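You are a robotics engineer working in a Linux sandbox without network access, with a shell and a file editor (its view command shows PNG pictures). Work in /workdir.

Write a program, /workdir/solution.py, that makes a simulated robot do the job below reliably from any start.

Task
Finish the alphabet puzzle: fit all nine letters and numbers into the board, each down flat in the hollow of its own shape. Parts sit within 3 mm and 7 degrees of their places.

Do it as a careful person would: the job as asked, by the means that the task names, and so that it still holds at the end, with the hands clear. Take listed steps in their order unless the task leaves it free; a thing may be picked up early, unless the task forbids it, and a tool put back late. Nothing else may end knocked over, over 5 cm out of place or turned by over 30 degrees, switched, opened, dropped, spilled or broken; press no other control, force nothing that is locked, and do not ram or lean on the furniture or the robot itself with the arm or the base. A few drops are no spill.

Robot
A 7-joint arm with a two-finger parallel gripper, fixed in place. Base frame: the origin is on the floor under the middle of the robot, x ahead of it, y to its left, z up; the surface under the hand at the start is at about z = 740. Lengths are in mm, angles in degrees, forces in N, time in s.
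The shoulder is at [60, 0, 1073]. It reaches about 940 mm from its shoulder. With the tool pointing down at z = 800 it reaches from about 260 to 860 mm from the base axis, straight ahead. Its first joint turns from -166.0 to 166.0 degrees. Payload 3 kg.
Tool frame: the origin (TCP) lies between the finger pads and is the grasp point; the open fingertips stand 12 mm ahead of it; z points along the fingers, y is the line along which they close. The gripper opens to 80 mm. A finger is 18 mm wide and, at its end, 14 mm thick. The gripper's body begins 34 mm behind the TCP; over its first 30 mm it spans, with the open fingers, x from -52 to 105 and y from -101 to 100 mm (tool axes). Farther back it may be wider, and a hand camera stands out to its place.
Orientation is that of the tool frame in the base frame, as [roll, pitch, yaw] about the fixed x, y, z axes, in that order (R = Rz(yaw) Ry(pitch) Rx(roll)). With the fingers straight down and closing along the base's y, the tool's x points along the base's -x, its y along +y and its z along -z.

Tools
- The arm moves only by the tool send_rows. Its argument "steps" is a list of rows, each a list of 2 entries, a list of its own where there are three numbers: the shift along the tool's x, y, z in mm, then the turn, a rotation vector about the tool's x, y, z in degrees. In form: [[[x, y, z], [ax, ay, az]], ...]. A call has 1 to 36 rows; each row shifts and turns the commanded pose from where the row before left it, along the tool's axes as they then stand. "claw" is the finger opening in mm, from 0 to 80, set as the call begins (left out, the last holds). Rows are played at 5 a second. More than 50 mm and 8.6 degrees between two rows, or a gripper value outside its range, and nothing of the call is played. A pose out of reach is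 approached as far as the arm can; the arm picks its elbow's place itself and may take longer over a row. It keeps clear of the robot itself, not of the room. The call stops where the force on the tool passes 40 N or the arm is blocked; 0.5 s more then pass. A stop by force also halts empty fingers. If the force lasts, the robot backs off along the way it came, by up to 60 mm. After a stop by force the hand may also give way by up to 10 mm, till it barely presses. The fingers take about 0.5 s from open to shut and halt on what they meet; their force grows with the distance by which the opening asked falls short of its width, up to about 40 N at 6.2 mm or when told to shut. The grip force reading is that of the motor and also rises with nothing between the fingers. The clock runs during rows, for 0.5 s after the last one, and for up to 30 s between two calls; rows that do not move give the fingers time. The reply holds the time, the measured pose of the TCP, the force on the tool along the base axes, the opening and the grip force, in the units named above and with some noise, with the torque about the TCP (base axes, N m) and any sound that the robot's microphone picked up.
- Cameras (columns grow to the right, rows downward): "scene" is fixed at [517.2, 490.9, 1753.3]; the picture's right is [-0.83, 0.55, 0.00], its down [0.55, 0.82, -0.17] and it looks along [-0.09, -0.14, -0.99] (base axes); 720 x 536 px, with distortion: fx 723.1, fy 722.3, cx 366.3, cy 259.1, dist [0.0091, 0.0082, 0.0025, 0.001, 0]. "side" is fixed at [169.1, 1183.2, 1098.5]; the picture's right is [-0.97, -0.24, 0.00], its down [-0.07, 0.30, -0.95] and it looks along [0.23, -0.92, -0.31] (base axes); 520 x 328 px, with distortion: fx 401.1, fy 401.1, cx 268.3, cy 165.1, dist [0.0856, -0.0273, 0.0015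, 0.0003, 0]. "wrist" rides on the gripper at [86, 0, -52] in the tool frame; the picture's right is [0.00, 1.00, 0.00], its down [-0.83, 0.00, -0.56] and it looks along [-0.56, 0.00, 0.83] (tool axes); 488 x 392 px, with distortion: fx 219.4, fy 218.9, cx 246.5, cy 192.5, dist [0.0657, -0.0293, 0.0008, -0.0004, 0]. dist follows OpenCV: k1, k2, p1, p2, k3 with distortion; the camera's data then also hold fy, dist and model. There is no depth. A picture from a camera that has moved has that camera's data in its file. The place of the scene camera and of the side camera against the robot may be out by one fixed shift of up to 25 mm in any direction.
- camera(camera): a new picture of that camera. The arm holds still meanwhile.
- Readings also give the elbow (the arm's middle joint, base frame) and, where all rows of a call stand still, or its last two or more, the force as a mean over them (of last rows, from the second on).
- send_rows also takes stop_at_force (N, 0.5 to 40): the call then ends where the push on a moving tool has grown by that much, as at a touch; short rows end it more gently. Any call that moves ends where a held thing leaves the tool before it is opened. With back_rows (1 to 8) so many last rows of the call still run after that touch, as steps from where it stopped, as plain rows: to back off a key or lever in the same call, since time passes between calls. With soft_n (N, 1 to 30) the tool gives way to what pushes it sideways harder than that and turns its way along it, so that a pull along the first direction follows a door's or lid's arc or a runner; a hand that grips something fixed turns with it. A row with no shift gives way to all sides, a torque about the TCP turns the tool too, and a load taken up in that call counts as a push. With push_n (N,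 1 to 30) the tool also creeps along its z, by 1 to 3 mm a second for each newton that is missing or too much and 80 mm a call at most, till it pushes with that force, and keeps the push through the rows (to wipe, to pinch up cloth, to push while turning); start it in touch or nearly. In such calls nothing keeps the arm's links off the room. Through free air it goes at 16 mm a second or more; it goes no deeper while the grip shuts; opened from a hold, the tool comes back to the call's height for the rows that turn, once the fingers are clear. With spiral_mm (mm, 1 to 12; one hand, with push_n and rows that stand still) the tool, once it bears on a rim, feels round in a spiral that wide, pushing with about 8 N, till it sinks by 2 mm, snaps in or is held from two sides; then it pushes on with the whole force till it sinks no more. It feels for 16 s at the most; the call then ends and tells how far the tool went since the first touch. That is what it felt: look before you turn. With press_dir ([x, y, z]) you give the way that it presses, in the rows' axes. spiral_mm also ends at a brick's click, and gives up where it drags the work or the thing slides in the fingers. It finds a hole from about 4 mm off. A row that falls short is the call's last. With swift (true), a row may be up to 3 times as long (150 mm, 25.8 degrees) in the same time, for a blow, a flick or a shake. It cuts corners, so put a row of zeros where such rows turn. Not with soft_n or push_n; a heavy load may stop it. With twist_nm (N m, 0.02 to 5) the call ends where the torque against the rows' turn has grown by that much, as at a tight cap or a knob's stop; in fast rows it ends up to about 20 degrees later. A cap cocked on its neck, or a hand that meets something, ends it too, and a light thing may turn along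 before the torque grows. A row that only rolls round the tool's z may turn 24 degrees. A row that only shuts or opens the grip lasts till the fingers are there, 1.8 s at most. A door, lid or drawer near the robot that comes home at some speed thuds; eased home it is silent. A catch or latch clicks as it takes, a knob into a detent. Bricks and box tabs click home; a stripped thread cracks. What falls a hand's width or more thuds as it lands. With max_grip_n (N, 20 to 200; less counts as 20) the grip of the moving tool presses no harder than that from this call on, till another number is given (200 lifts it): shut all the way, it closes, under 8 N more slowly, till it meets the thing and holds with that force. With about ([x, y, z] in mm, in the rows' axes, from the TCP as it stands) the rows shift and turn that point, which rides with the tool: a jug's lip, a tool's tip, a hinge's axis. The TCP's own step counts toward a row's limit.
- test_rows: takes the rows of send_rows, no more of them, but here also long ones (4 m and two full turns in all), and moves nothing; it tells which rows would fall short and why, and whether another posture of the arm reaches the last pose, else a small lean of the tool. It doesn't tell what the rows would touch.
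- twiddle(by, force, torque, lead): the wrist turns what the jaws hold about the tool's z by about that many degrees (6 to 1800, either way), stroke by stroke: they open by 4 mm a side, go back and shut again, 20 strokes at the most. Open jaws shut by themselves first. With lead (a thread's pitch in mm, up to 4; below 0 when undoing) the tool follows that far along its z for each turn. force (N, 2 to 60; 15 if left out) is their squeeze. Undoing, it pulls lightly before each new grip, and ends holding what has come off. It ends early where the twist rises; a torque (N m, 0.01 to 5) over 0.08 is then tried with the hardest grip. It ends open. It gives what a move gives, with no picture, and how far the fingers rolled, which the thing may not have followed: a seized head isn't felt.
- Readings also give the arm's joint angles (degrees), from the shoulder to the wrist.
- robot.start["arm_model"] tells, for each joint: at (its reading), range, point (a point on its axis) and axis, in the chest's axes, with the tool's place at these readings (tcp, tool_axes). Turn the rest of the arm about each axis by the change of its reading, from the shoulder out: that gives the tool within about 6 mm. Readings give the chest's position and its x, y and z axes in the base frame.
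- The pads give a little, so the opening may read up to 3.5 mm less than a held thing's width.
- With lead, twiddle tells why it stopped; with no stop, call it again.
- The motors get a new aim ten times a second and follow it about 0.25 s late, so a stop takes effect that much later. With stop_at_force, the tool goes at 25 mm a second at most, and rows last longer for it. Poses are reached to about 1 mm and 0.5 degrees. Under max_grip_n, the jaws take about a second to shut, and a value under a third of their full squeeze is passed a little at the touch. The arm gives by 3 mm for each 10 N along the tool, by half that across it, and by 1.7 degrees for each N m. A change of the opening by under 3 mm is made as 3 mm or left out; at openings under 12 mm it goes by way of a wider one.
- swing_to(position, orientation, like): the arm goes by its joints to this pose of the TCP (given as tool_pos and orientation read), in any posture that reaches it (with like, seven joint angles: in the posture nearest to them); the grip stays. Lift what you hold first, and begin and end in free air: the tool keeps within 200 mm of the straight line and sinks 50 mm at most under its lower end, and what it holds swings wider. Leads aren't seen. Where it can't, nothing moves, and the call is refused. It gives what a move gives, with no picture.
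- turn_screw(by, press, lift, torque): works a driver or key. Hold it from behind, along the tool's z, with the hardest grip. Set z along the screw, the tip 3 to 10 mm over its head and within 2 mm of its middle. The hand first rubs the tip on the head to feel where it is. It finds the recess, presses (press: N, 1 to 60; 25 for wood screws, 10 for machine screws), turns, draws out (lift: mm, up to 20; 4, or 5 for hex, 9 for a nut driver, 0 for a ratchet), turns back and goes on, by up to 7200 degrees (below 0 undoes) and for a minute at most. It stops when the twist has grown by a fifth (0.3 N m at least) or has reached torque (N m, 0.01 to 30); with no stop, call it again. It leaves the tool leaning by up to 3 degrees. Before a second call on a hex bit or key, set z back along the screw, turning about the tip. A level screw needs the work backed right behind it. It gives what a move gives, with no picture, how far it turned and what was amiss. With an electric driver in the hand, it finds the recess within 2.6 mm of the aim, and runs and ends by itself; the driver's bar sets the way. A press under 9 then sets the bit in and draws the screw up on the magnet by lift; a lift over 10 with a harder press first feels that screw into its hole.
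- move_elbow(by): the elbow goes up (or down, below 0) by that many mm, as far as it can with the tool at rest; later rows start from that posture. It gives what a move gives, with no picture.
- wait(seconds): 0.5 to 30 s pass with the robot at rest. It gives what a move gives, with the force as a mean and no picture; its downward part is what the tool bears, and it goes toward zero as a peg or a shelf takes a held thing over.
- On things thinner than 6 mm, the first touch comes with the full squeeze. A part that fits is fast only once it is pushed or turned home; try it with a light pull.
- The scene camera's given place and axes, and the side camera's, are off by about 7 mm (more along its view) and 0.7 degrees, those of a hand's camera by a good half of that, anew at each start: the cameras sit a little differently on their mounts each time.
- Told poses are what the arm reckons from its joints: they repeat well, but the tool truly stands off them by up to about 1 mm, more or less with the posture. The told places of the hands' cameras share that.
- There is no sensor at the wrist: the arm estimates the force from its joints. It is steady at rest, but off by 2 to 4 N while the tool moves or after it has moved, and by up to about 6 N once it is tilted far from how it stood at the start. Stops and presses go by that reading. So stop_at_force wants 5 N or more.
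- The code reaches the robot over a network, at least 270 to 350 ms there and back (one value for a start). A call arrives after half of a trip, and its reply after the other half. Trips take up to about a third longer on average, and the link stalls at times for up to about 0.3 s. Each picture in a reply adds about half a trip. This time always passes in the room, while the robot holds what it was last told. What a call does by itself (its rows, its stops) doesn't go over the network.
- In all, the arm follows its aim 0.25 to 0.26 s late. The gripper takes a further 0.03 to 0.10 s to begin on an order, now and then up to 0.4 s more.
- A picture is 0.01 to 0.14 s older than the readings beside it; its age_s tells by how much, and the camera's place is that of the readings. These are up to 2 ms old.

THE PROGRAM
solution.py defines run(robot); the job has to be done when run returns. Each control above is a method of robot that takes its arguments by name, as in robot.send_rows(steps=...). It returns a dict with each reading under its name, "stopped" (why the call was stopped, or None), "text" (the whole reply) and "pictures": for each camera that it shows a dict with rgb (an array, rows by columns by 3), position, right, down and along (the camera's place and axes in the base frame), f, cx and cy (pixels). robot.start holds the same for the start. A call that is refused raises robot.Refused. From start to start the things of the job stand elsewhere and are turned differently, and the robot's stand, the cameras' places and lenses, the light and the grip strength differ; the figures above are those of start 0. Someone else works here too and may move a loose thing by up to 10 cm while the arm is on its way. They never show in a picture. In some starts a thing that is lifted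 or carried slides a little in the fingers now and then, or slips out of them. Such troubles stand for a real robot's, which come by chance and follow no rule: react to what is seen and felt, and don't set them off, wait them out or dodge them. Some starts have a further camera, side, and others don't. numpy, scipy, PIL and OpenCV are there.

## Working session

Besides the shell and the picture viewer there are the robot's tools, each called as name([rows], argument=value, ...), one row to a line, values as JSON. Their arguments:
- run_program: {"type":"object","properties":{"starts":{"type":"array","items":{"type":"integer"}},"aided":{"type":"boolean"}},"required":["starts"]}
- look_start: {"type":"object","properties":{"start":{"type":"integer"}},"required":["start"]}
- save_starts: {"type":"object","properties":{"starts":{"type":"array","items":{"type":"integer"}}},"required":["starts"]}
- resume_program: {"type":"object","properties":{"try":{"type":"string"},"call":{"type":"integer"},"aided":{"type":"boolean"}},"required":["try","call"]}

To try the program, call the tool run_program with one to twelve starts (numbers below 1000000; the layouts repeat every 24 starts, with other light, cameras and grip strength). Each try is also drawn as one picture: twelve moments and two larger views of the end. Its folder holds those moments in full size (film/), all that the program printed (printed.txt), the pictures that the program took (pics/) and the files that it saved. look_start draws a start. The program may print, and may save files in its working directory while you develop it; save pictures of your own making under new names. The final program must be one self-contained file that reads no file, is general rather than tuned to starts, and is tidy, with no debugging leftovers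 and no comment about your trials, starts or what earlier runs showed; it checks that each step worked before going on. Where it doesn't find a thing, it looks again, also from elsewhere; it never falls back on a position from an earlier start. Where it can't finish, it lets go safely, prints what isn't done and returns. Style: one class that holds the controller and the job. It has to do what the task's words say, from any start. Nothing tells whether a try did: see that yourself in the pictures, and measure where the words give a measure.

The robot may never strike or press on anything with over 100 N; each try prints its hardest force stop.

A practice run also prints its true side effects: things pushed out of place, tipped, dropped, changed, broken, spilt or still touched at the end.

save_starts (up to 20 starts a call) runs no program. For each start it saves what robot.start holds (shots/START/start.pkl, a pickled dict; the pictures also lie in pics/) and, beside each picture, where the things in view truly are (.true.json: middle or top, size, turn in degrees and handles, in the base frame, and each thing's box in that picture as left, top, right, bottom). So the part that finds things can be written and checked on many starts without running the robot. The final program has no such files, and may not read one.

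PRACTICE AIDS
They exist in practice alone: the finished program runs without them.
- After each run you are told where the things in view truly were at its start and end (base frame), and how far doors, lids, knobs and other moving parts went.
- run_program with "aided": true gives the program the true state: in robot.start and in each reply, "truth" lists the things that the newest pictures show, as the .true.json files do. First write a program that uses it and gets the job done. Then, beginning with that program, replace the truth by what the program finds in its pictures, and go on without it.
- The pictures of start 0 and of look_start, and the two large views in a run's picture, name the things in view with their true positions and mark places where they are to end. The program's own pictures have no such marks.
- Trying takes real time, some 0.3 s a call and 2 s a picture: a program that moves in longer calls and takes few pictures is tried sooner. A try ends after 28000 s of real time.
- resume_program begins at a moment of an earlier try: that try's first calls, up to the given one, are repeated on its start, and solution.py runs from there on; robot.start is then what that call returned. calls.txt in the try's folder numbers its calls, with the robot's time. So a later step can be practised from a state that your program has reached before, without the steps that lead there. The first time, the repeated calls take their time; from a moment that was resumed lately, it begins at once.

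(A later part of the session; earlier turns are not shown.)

```bash
cd /workdir/dev && cat parts/4_job.py
```

```text
    # ---- Looking ----

    def align_readings(self, view):
        """Updates the camera's seat on the tool, and the fixed shift between its told places and the readings."""
        self.sightings.append((self.tool(), view.told[:3, 3]))
        A = np.concatenate([np.c_[T[:3, :3], np.eye(3)[:, :2]] for T, _ in self.sightings])
        b = np.concatenate([place - T[:3, 3] for T, place in self.sightings])
        x = np.linalg.solve(A.T @ A + np.diag([0, 0, 0, 0.02, 0.02]), A.T @ b)
        self.camera_seat[:3, 3] = x[:3]
        self.shift[:2, 3] = -x[3:]

    def look(self, camera="wrist"):
        view = self.make_view(self.robot.camera(camera=camera)["pictures"][camera])
        if camera == "scene":
            view.pose = view.told @ self.scene_mount
            return view
        self.align_readings(view)
        view.pose = self.shift @ view.told @ self.mount
        view.tool = self.shift @ view.told @ inv(self.camera_seat)
        half = self.reading["grip_width"] / 2
        for side in (-1, 1):
            self.cover(view, view.fingers, view.tool, self.box([-PAD, PAD], [side * half, side * (half + FINGER)], [-6, TIP]))
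            self.cover(view, view.fingers, view.tool, self.box([-12, 12], [side * half, side * (half + 35)], [-40, -4]))
        view.clutter = view.fingers.copy()
        if self.held:
            self.pieces[self.held.shape.name] = view.tool @ self.held.pose
        for name, pose in self.pieces.items():
            if self.apply(inv(view.pose), pose[:3, 3])[2] > 40:
                self.cover(view, view.clutter, pose, self.shapes[name].body)
        return view

    def vantage(self, point, turn, back, height, side=0):
        """A pose from which the camera looks at a point from high up, drawn in till the arm reaches it."""
        T = self.hand_down([*point[:2], self.top + height], np.clip(turn, -85, 185)) @ self.frame([back, side, 0])
        while self.stretch(T) > REACH - 15:
            T[:2, 3] -= 5 * (T[:2, 3] - self.shoulder[:2]) / norm(T[:2, 3] - self.shoulder[:2])
        return T

    def sweep(self):
        """Views of the whole table: from the fixed camera, and from the hand as it goes round."""
        yield self.look("scene")
        ahead = 0 if self.board is None else self.bearing(self.board[:3, 3])
        for radius in (450, 680):
            for bearing in (0, 30, 60, -30, -60):
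                point = self.apply(self.frame(self.shoulder, (ahead + bearing) * UP), [radius, 0, 0])
                self.travel(self.vantage(point, 0, 0, 220))
                yield self.look()
                if radius < 500 and abs(bearing) > 45:
                    yield self.look("scene")

    def find_board(self, view):
        """The board's pose from a single view of the hand's camera, or None."""
        rough = self.spot_board(view)
        if rough is None:
            return None
        fit = self.fit(self.board_edges, [view], rough, [20, 20, 5, 0.5, 0.5, 10], (10, 8, 5, 3, 2))
        print("    board", self.twist(fit.pose), "%.2f" % fit.support)  #D
        return fit.pose if fit.support > 0.55 else None

    def first_sight_of_board(self):
        for view in self.sweep():
            rough = self.spot_board(view)
            if rough is not None and 300 < norm(rough[:2, 3] - self.shoulder[:2]) < 900:
                self.travel(self.vantage(rough[:3, 3], 0, 60, 170))
                board = self.find_board(self.look())
                if board is not None:
                    return board
        raise RuntimeError("the board was not found")

    def feel_top(self, board):
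        """The height of the board's top, as the shut fingers feel it between the hollows."""
        spots = self.apply(board, self.box([-43, 43], [-34, 34], [0]))
        for spot in sorted(spots, key=lambda p: norm(p - self.shoulder)):
            touch = self.hand_down(spot + TIP * UP, self.turn_of(self.tool()))
            self.travel(self.raised(touch, 35), claw=0)
            if self.move(self.raised(touch, 10), step=5, stop_at_force=8) \
                    and not self.move(self.raised(touch, -10), step=1, stop_at_force=6):
                top = self.tool()[2, 3] - TIP - 0.3
                self.go(self.raised(touch, 35))
                return top
        raise RuntimeError("the board's top was not felt")

    def calibrate(self):
        """Finds how the hand's camera sits on its mount, and with it the board, from views all round."""
        def residuals(x):
            mount, pose = self.frame(x[:3], x[3:6]), board @ self.frame(x[6:9], x[9:])
            return np.concatenate([self.misfit(edges, inv(self.shift @ edges.view.told @ mount) @ pose) for edges in found])

        board, found = self.first_sight_of_board(), []
        for turn, back, side in ((-85, 40, 60), (5, 20, -60), (185, 20, -60), (95, 40, 60)):
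            self.travel(self.vantage(board[:3, 3], turn, back, 120, side))
            view = self.look()
            pose = self.find_board(view)
            if pose is not None:
                board = pose
                found.append(self.board_edges(view, pose, 2))
        if len(found) < 3:
            raise RuntimeError("the board was not seen from all sides")
        self.top = self.feel_top(board)
        board = self.levelled(board)
        board[2, 3] = self.top
        x, spread = np.zeros(12), np.array([10, 10, 10, 1, 1, 1, 30, 30, 0.01, 0.02, 0.02, 10])
        for scale in (10, 3, 1, 0.5):
            x = self.solve(residuals, x, spread, scale)
        print("  calibration", x, "top", self.top, "mad %.2f" % np.median(np.abs(residuals(x))))  #D
        if np.median(np.abs(residuals(x))) > 1:
            raise RuntimeError("the views of the board disagree")
        self.mount = self.frame(x[:3], x[3:6])
        self.board = board @ self.frame(x[6:9], x[9:])

    def survey(self):
        """Places the fixed camera by the board, and notes where it shows the pieces."""
        view = self.make_view(self.robot.start["pictures"]["scene"])
        rough = self.spot_board(view)
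        if rough is not None and norm(rough[:3, 3] - self.board[:3, 3]) < 60:
            fit = self.fit(self.board_edges, [view], rough, [10, 10, 0.1, 0.1, 0.1, 3], (4, 3, 2))
            self.scene_mount = inv(view.told) @ self.board @ inv(fit.pose) @ view.told
            view.pose = view.told @ self.scene_mount
        for name, shape in self.shapes.items():
            for pose in self.spot_piece(view, shape, self.top - 10)[:1]:
                self.pieces[name] = pose

    def measure_piece(self, shape, views, start):
        """A piece's pose: lying flat if that explains the views as well as any tilt does."""
        free = self.fit_piece(shape, views, start, [10, 10, 10, 15, 15, 15])
        flat = self.fit_piece(shape, views, self.levelled(free.pose), [5, 5, 5, 0.01, 0.01, 5])
        return flat if self.tilt(free.pose) < 3 or flat.support > free.support - 0.05 else free

    def locate(self, shape, view):
        """Measures a piece in a view of the hand's camera, near its last known pose or wherever else it shows."""
        fits = [self.measure_piece(shape, [view], self.pieces[shape.name])] if shape.name in self.pieces else []
        for floor in (self.top - 10, self.top + 4):
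            if all(fit.support < 0.8 for fit in fits):
                fits += [self.measure_piece(shape, [view], start) for start in self.spot_piece(view, shape, floor)[:5]]
        best = max(fits, key=lambda fit: fit.support, default=None)
        print("    locate", shape.name, ["%.2f" % f.support for f in fits], best and self.twist(best.pose))  #D
        if best is None or best.support < 0.6:
            return False
        self.pieces[shape.name] = best.pose
        return True

    def search(self, shape):
        """Looks for a piece round its last known place, then all over the table; notes its neighbours, too."""
        def views():
            if last is not None:
                for turn in (self.turn_of(self.tool()), 90, 170):
                    self.travel(self.vantage(last[:3, 3], turn, 20, 170))
                    yield self.look()
            yield from self.sweep()

        last = self.pieces.pop(shape.name, None)
        self.rise(80)
        for view in views():
            for rough in self.spot_piece(view, shape, self.top - 5)[:2]:
                self.travel(self.vantage(rough[:3, 3], self.turn_of(self.tool()), -20, 85))
                close = self.look()
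                if self.locate(shape, close):
                    for name in self.shapes.keys() - self.seated - {shape.name}:
                        self.locate(self.shapes[name], close)
                    return
        raise RuntimeError("it was not found")

    def refit_board(self, view, leeway):
        """Corrects the board's pose by about the leeway at most; False if it does not show there."""
        start = self.levelled(self.board)
        start[2, 3] = self.top
        fit = self.fit(self.board_edges, [view], start, [leeway, leeway, 0.2, 0.01, 0.01, leeway / 4], (5, 3, 2, 2))
        print("    board change", self.twist(inv(self.board) @ fit.pose), "%.2f" % fit.support)  #D
        if fit.support > 0.55:
            self.move_board(fit.pose)
        return fit.support > 0.55

    def refind_board(self):
        for turn in (self.turn_of(self.tool()), 90, 0):
            self.travel(self.vantage(self.board[:3, 3], turn, 50, 130))
            pose = self.find_board(self.look())
            if pose is not None:
                return self.move_board(pose)
        raise RuntimeError("the board is not where it was")

    def move_board(self, pose):
        for name in self.seated:
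            self.pieces[name] = pose @ inv(self.board) @ self.pieces[name]
        self.board = pose

    def holding(self):
        return self.held is not None and self.reading["grip_width"] > self.held.width - 10

    def check_hold(self, view):
        """Measures the piece between the fingers anew, and takes its new pose if it has slid."""
        held = self.held
        if not self.holding():
            raise RuntimeError("it slipped out of the fingers")
        fit = self.fit_piece(held.shape, [view], view.tool @ held.pose, [5, 2, 5, 3, 10, 5])
        print("    hold change", self.twist(inv(view.tool @ held.pose) @ fit.pose), "%.2f" % fit.support, "gap %.2f gain %.2f" % (self.gap(held.shape, fit.pose, view.tool @ held.pose), fit.gain), self.reading["grip_width"])  #D
        if fit.support < 0.55:
            raise RuntimeError("it does not sit in the fingers as it should")
        if fit.gain > 0.45:
            held.pose = inv(view.tool) @ fit.pose

    def is_seated(self, shape, views):
        seat = self.seat(shape)
        fit = self.fit_piece(shape, views, seat, [1, 1, 3, 3, 3, 2])
        print("    seated?", shape.name, self.twist(inv(seat) @ fit.pose), "%.2f" % fit.support, "gap %.2f" % self.gap(shape, fit.pose, seat))  #D
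        if fit.support > 0.55:
            self.pieces[shape.name] = fit.pose
        return fit.support > 0.55 and self.gap(shape, fit.pose, seat) < 3

    def inspect(self):
        """Looks at the board from two sides to see which pieces are down in their hollows."""
        views = []
        self.rise(80)
        for turn in (90, -80):
            self.travel(self.vantage(self.board[:3, 3], turn, 60, 110))
            views.append(self.look())
        if not self.refit_board(views[-1], 1):
            self.refind_board()
        self.seated = {name for name in self.handled if self.is_seated(self.shapes[name], views)}

    # ---- The job ----

    def approach(self, shape):
        """Brings the open fingers just over a piece that is still where it was measured, and returns the plan."""
        name = shape.name
        for _ in range(4):
            plan, before = self.plan(shape), self.pieces[name]
            self.travel(self.overlook(before @ plan.tool, self.apply(before, HEIGHT * UP)), claw=plan.width + 8)
            above = self.look()
            if not self.locate(shape, above):
                self.search(shape)
                continue
            if norm(self.pieces[name][:2, 3] - before[:2, 3]) > 15:
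                continue
            for _ in range(3):
                plan, before = self.plan(shape), self.pieces[name]
                print("    plan", plan.direct, plan.info)  #D
                self.travel(self.raised(before @ plan.tool, BITE + 7), claw=plan.width + 8)
                fit = self.measure_piece(shape, [above, self.look()], before)
                print("    two views", self.twist(inv(before) @ fit.pose), "%.2f" % fit.support)  #D
                if fit.support < 0.55:
                    break
                self.pieces[name] = fit.pose
                if self.gap(shape, fit.pose, before) < 3:
                    return plan
        raise RuntimeError("it could not be measured")

    def pick(self, shape, plan):
        pose = self.pieces[shape.name]
        if not self.move(pose @ plan.tool, step=3, stop_at_force=8):
            if self.tool()[2, 3] - (pose @ plan.tool)[2, 3] > BITE - 3:
                raise RuntimeError("the fingers met something on their way down")
            self.go(self.raised(self.tool(), 1))
        print("    at grasp", self.twist(inv(pose @ plan.tool) @ self.tool()))  #D
        self.set_claw(0)
        print("    closed", self.reading["grip_width"], plan.width, self.reading["grasp_force"])  #D
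        if not -5 < self.reading["grip_width"] - plan.width < 2.5:
            raise RuntimeError("the fingers did not close on it as planned")
        view = self.look()
        on_tray = self.tilt(pose) < 1 and pose[2, 3] < self.top - 8
        fit = self.fit_piece(shape, [view], pose, [5, 5, 0.1, 0.3, 0.3, 10] if on_tray else [5, 5, 1, 3, 3, 10])
        print("    in hand", self.twist(inv(pose) @ fit.pose), "%.2f" % fit.support)  #D
        if fit.support < 0.55:
            raise RuntimeError("it does not sit in the fingers as it should")
        self.held = SimpleNamespace(shape=shape, width=self.reading["grip_width"], pose=inv(view.tool) @ fit.pose)
        if on_tray:
            self.vacated.append(pose[:3, 3])
        self.go(self.raised(self.tool(), max(self.top + HEIGHT + 5 - pose[2, 3], 15)), step=10)

    def let_go(self):
        self.pieces[self.held.shape.name] = self.tool() @ self.held.pose
        self.held = None
        self.set_claw(self.reading["grip_width"] + 8)
        self.go(self.raised(self.tool(), 28), step=10)

    def set_down(self, goal=None):
        """Lowers the held piece, at the goal if there is one, till it touches something, and lets go."""
        if goal is not None:
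            self.travel(self.raised(goal, self.top + HEIGHT + 5 - goal[2, 3]) @ inv(self.held.pose))
        height = (self.tool() @ self.held.pose)[2, 3] - (self.top - BOARD_HEIGHT)
        self.move(self.raised(self.tool(), -height - 3), step=1.5, stop_at_force=6)
        self.let_go()

    def insert(self, shape):
        held = self.held
        for _ in range(3):
            self.travel(self.overlook(self.seat(shape) @ inv(held.pose), self.apply(self.board, shape.cell[:3, 3])))
            view = self.look()
            self.check_hold(view)
            if self.refit_board(view, 3):
                break
            self.refind_board()
        self.go(self.raised(self.seat(shape), DEPTH + HEIGHT + 3) @ inv(held.pose))
        for offer in OFFERS:
            self.go(self.raised(self.seat(shape), DEPTH + 3) @ inv(held.pose), step=4, stop_at_force=10)
            view = self.look()
            self.check_hold(view)
            self.refit_board(view, 0.5)
            goal = self.seat(shape) @ self.frame([*offer, 0])
            self.settle(self.raised(goal, DEPTH + 3))
            self.move(self.raised(goal, -2) @ inv(held.pose), step=1, stop_at_force=6)
            print("    INSERT", offer, self.twist(inv(self.seat(shape)) @ self.tool() @ held.pose), self.reading["contact_force"])  #D
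            if (self.tool() @ held.pose)[2, 3] - goal[2, 3] < 2.5:
                return self.let_go()
        raise RuntimeError("it did not go into its hollow")

    def transfer(self, shape):
        """Takes a piece from wherever it lies to its hollow."""
        name = shape.name
        if name in self.handled and name in self.pieces and self.gap(shape, self.pieces[name], self.seat(shape)) < 40:
            self.inspect()
            if name in self.seated:
                return
        if name in self.handled or name not in self.pieces:
            self.search(shape)
        self.handled.add(name)
        for _ in range(3):
            self.straighten_arm()
            plan = self.approach(shape)
            self.pick(shape, plan)
            if plan.direct:
                break
            self.set_down(plan.goal)
        else:
            raise RuntimeError("no grip suits its hollow")
        self.insert(shape)
        if not self.is_seated(shape, [self.look()]):
            raise RuntimeError("it does not lie flat in its hollow")
        self.seated.add(name)

    def recover(self):
        """Sets down what the hand still holds, at a free spot if it gets there, and lifts the hand clear."""
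        for carry in (True, False):
            try:
                if self.holding():
                    self.set_down(self.resting_place(self.held.shape, self.tool() @ self.held.pose) if carry else None)
            except RuntimeError as trouble:
                print(f"While setting down: {trouble}")
        if self.held:
            self.pieces[self.held.shape.name] = self.tool() @ self.held.pose
            self.held = None
        if self.reading["grasp_force"] > 5 and self.reading["grip_width"] > 5:
            self.set_claw(self.reading["grip_width"] + 8)
        self.rise(80)

    def persist(self, label, step, *args):
        """Tries a step up to three times; False if it never worked."""
        for _ in range(3):
            print("  piece", label, "t", self.reading["clock"], self.reading["joint angles"])  #D
            try:
                step(*args)
                return True
            except (RuntimeError, self.robot.Refused) as trouble:
                print(f"{label}: {trouble}")
                self.recover()
        return False

    def run(self):
        if self.persist("Board", self.calibrate):
            self.survey()
            for _ in range(3):
                for name in sorted(self.shapes, key=lambda name: name in self.pieces):
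                    if name not in self.seated:
                        self.persist(f"Piece {name}", self.transfer, self.shapes[name])
                if self.persist("Last look", self.inspect) and len(self.seated) == len(self.shapes):
                    break
        self.rise(200)
        missing = [name for name in self.shapes if name not in self.seated]
        print("Not in their hollows: " + ", ".join(missing) if missing else "All nine pieces lie in their hollows.")


def run(robot):
    Puzzle(robot).run()
```

```bash
cd /workdir/dev && cat v2.py replay.py summ.py; grep -n -A14 "Piece 1" ../runs/010_start8/printed.txt | head -120
```

```text
from replay import *
import sol_dev as S
from numpy.linalg import inv
run=sys.argv[1]; L,rec=replay(run); K=S.Puzzle(Fake(L)); T=[]
for a in sys.argv[2:]:
    i=int(a.split(':')[0]); v=view_at(K,L,rec,i); fs=[f for f in rec[i]['fits'] if f['what']!='board' and (':' not in a or f['what']==a.split(':')[1])]
    f=max(fs,key=lambda f:f['support']); sh=K.shapes[f['what']]
    g=K.fit_piece(sh,[v],f['pose'],[5,5,5,5,10,3])
    c=K.pixels(v,K.apply(inv(v.pose)@g.pose,[0,0,9]))
    im=overlay(K,v,[(K.piece_edges(sh,v,g.pose,2),g.pose)],3,(int(c[0])-80,int(c[1])-80,160,160))
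    cv2.putText(im,f"{i} {rec[i]['caller']} {f['support']:.2f} {g.support:.2f}",(5,20),0,.6,(0,0,0),2); T.append(im)
while len(T)%4: T.append(T[0]*0)
cv2.imwrite('/tmp/a.png',np.vstack([np.hstack(T[k:k+4]) for k in range(0,len(T),4)]))
"""Replays a logged run through a copy of the program, recording its views and fits."""
import sys, pickle, importlib.util, io, contextlib
import numpy as np, cv2
np.set_printoptions(precision=2,suppress=True,linewidth=200)
class End(Exception): pass
class Fake:
    class Refused(Exception): pass
    def __init__(s,L): s.L=L; s.i=0; s.start=L[0][2]
    def __getattr__(s,name):
        def call(**k):
            s.i+=1
            if s.i>=len(s.L) or s.L[s.i][0]!=name: raise End(f'diverged at {s.i}')
            if isinstance(s.L[s.i][2],str): raise Fake.Refused(s.L[s.i][2])
            return s.L[s.i][2]
        return call
def module(path):
    sp=importlib.util.spec_from_file_location('m',path); m=importlib.util.module_from_spec(sp); sp.loader.exec_module(m); return m
def replay(run):
    import glob,os,copy
    d=glob.glob(f'/workdir/runs/{run}*')[0]; L=pickle.load(open(d+'/log.pkl','rb'))
    cache=f'/tmp/replay_{os.path.basename(d)}.pkl'
    if os.path.exists(cache): return L,pickle.load(open(cache,'rb'))
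    m=module(d+'/solution.py'); F=Fake(L); K=m.Puzzle(F); rec={}
    look0=K.look
    def look(camera='wrist'):
        v=look0(camera); v.call=F.i
        rec[F.i]=dict(camera=camera,mount=K.mount.copy(),scene_mount=K.scene_mount.copy(),sightings=list(K.sightings[:-1]),board=None if K.board is None else K.board.copy(),pieces={k:p.copy() for k,p in K.pieces.items()},seated=set(K.seated),
                      held=K.held and dict(name=K.held.shape.name,pose=K.held.pose.copy(),width=K.held.width),reading=K.reading,caller=sys._getframe(1).f_code.co_name,fits=[],top=K.top)
        return v
    K.look=look; fit0=K.fit
    def fit(finder,views,start,spread,spans):
        f=fit0(finder,views,start,spread,spans)
        if hasattr(views[-1],'call'):
            name=sys._getframe(1).f_locals.get('shape'); 
            rec[views[-1].call]['fits'].append(dict(what=name.name if sys._getframe(1).f_code.co_name=='fit_piece' else 'board',pose=f.pose,support=f.support,start=start,n=len(views)))
        return f
    K.fit=fit
    with contextlib.redirect_stdout(io.StringIO()):
        try: K.run()
        except End as e: print(e,file=sys.stderr)
    pickle.dump(rec,open(cache,'wb'))
    return L,rec
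def view_at(K,L,rec,i):
    r=rec[i]; K.mount=r['mount']; K.scene_mount=r['scene_mount']; K.sightings=list(r['sightings']); K.board=r['board']; K.pieces=dict(r['pieces']); K.seated=set(r['seated']); K.reading=r['reading']; K.top=r['top']
    from types import SimpleNamespace as NS
    K.held=r['held'] and NS(shape=K.shapes[r['held']['name']],pose=r['held']['pose'],width=r['held']['width'])
    K.robot=NS(camera=lambda camera:L[i][2]); return K.look(r['camera'])
def overlay(K,v,sets,S=2,crop=None):
    im=v.rgb[...,::-1].astype(np.uint8).copy()
    u0=np.zeros(2) if crop is None else np.array(crop[:2]); size=(im.shape[1]*S,im.shape[0]*S) if crop is None else (crop[2]*S,crop[3]*S)
    im=cv2.warpAffine(im,np.float32([[S,0,-S*u0[0]],[0,S,-S*u0[1]]]),size,flags=cv2.INTER_CUBIC)
    for c in cv2.findContours(v.fingers,cv2.RETR_EXTERNAL,cv2.CHAIN_APPROX_SIMPLE)[0]: cv2.polylines(im,[((c-u0)*S).astype(np.int32)],True,(255,255,0),1)
    for e,T in sets:
        if e is None: continue
        for q,rr in zip(e.uv,K.misfit(e,np.linalg.inv(v.pose)@T)):
            cv2.circle(im,tuple(((q-u0)*S).round().astype(int)),1,(255,255,255) if abs(rr)<.3 else (0,255,0) if 0<rr<.8 else (255,0,255) if -.8<rr<0 else (0,0,0),-1)
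    return im
import sys,glob,re,numpy as np
for d in sorted(sum((glob.glob(f'/workdir/runs/{a}*') for a in sys.argv[1:]),[])):
    t=open(d+'/printed.txt').read().splitlines()
    ins=[l for l in t if 'INSERT' in l]; sl=[l for l in t if 'hold change' in l and float(re.search(r'gain (\S+)',l).group(1))>.45]
    def sup(key): 
        v=[float(re.search(r'\] (\d\.\d\d)',l).group(1)) for l in t if key in l]; return '%.2f'%min(v) if v else '-'
    gaps=[float(l.split('gap')[1]) for l in t if 'seated?' in l]
    print(d[14:],'inserts',len(ins),'slides',len(sl),'min support: two',sup('two views'),'hand',sup('in hand'),'hold',sup('hold change'),'board',sup('board change'),'seat',sup('seated?'),'maxgap',max(gaps,default=0))
    for l in t:
        if not l.startswith(' ') : print('     ',l[:160])
148:  piece Piece 1 t 237.4 [43.5, 69.0, -3.7, 49.8, -3.8, 57.2, 61.0]
149-    [pic 128]
150-    locate 1 ['0.85'] [364.86 662.26 743.83  -0.     0.    17.81]
151-    plan True (0, array([169.,  36.]), np.float64(17.9), np.float64(1.7), np.float64(52.8), array([-0.3 , -4.69]), array([645., 708.]))
152-    [pic 130]
153-    two views [ 0.    0.26  0.5   0.   -0.   -0.08] 0.77
154-    at grasp [-0.18  0.35  0.43 -0.1  -0.    0.13]
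155-    closed 52.0 52.83328780740669 32.0
156-    [pic 133]
157-    in hand [-0.42 -0.35  0.03 -0.13 -0.07  0.19] 0.48
158:Piece 1: it does not sit in the fingers as it should
159:  piece Piece 1 t 259.3 [33.3, 58.9, 44.3, 79.6, -43.7, 59.3, -147.5]
160-    [pic 138]
161-    [pic 140]
162-    locate 1 ['0.88'] [364.6  661.67 743.02  -0.     0.    17.71]
163-    locate C ['0.97'] [406.25 742.91 744.11   0.    -0.    83.4 ]
164-    locate 3 ['0.84'] [456.33 666.24 743.71   0.    -0.   -77.35]
165-    straighten [31.1, 57.0, 46.1, 84.0, -44.9, 58.5, -146.0] [61.0, 19.2, 4.8, 115.9, -2.1, 44.8, -148.6]
166-    [pic 144]
167-    locate 1 ['0.87'] [364.55 661.81 743.84  -0.     0.    17.81]
168-    plan True (0, array([169.,  36.]), np.float64(17.9), np.float64(1.7), np.float64(52.8), array([-0.3 , -4.69]), array([645., 708.]))
169-    [pic 146]
170-    two views [ 0.02 -0.08  0.01 -0.   -0.   -0.01] 0.85
171-    at grasp [-0.17  0.08  0.25 -0.3  -0.1   0.2 ]
172-    closed 52.0 52.83328780740669 32.6
173-    [pic 149]
--
175:Piece 1: it does not sit in the fingers as it should
176:  piece Piece 1 t 284.7 [60.0, 48.1, 6.5, 81.9, -6.6, 50.5, -165.0]
177-    [pic 154]
178-    [pic 156]
179-    locate 1 ['0.86'] [364.67 661.43 743.15  -0.     0.    17.53]
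180-    locate C ['0.97'] [406.43 742.98 745.38   0.    -0.    84.9 ]
181-    locate 3 ['0.85'] [456.27 666.25 743.65   0.    -0.   -77.39]
182-    [pic 158]
183-    locate 1 ['0.87'] [364.84 661.47 743.62  -0.     0.    17.73]
184-    plan True (0, array([169.,  36.]), np.float64(17.9), np.float64(1.7), np.float64(52.8), array([-0.3 , -4.69]), array([645., 708.]))
185-    [pic 160]
186-    two views [ 0.06  0.06  0.47  0.   -0.   -0.17] 0.80
187-    at grasp [-0.15  0.11  0.19  0.1  -0.   -0.04]
188-    closed 51.8 52.83328780740669 31.9
189-    [pic 163]
190-    in hand [-0.17 -0.25  0.03 -0.12 -0.05 -0.09] 0.51
191:Piece 1: it does not sit in the fingers as it should
192-  piece Piece 3 t 304.7 [59.0, 48.0, 7.7, 82.2, -7.3, 50.3, -164.7]
193-    [pic 167]
194-    locate 3 ['0.89'] [456.   666.41 744.11  -0.     0.   -77.27]
195-    plan True (0, array([148., 104.]), np.float64(27.4), np.float64(1.5), np.float64(37.9), array([  0.13, -13.43]), array([685., 539.]))
196-    [pic 169]
197-    two views [-0.04 -0.02 -0.05 -0.    0.    0.01] 0.89
198-    at grasp [-0.43  0.18 -0.04 -0.1   0.   -0.26]
199-    closed 36.8 37.947331799989364 32.0
200-    [pic 172]
201-    in hand [-0.07 -0.11 -0.03 -0.08  0.1   0.15] 0.94
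202-    [pic 175]
203-    hold change [ 0.01 -0.03 -0.03 -0.03  0.34  0.14] 1.00 gap 0.20 gain 0.09 36.8
204-    board change [ 0.7  -0.6   0.16  0.    0.    0.01] 0.99
205-    [pic 178]
--
247:  piece Piece 1 t 381.9 [83.1, 50.9, -44.1, 88.8, 40.1, 56.9, 63.3]
248-    [pic 208]
249-    [pic 210]
250-    locate 1 ['0.92'] [365.8  661.1  743.03  -0.     0.    17.51]
251-    [pic 212]
252-    locate 1 ['0.87'] [364.78 661.38 743.89  -0.     0.    17.51]
253-    plan True (0, array([168.,  36.]), np.float64(18.0), np.float64(1.7), np.float64(52.8), array([-0.3 , -4.69]), array([644., 707.]))
254-    [pic 214]
255-    two views [ 0.04 -0.12  0.09 -0.   -0.    0.01] 0.84
256-    at grasp [ 0.3   0.43  0.27 -0.4   0.1   0.12]
257-    closed 52.0 52.83328780740669 32.3
258-    [pic 217]
259-    in hand [ 0.12 -0.54  0.03 -0.12 -0.03 -0.09] 0.51
260:Piece 1: it does not sit in the fingers as it should
261:  piece Piece 1 t 410.8 [60.7, 47.8, 5.5, 82.3, -5.9, 50.1, -165.2]
262-    [pic 222]
263-    [pic 224]
264-    locate 1 ['0.90'] [365.18 660.8  743.37  -0.     0.    17.31]
265-    [pic 226]
266-    locate 1 ['0.91'] [365.35 661.03 743.69  -0.    -0.    17.33]
267-    plan True (0, array([168.,  36.]), np.float64(18.0), np.float64(1.7), np.float64(52.8), array([-0.3 , -4.69]), array([644., 707.]))
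268-    [pic 228]
269-    two views [ 0.07  0.05  0.59  0.    0.   -0.09] 0.86
270-    at grasp [-0.24  0.05  0.67  0.2  -0.   -0.06]
271-    closed 52.0 52.83328780740669 32.8
272-    [pic 231]
273-    in hand [-0.2  -0.09 -0.01 -0.02 -0.03 -0.09] 0.54
274:Piece 1: it does not sit in the fingers as it should
275:  piece Piece 1 t 430.6 [60.8, 47.8, 5.3, 82.3, -5.0, 50.1, -165.7]
276-    [pic 236]
277-    [pic 238]
278-    locate 1 ['0.86'] [365.36 660.93 743.31  -0.     0.    17.27]
279-    [pic 240]
280-    locate 1 ['0.87'] [365.3  661.06 744.03  -0.     0.    17.32]
281-    plan True (0, array([168.,  36.]), np.float64(18.0), np.float64(1.7), np.float64(52.8), array([-0.3 , -4.69]), array([644., 707.]))
282-    [pic 242]
283-    two views [ 0.02  0.01  0.2   0.   -0.   -0.05] 0.84
284-    at grasp [ 0.7  -0.05 -0.27  0.3   0.    0.07]
285-    closed 52.0 52.83328780740669 32.3
286-    [pic 245]
287-    in hand [-0.07 -0.01 -0.02  0.02  0.01 -0.21] 0.56
288-    [pic 248]
289-    hold change [-0.32 -0.41 -0.49 -0.69 -0.64  0.88] 0.91 gap 1.27 gain 0.32 52.0
```

```bash
cd /workdir/dev && python v2.py 010_start8 128 130 133 149 163 217 245 248
```

```text
(no output)
```

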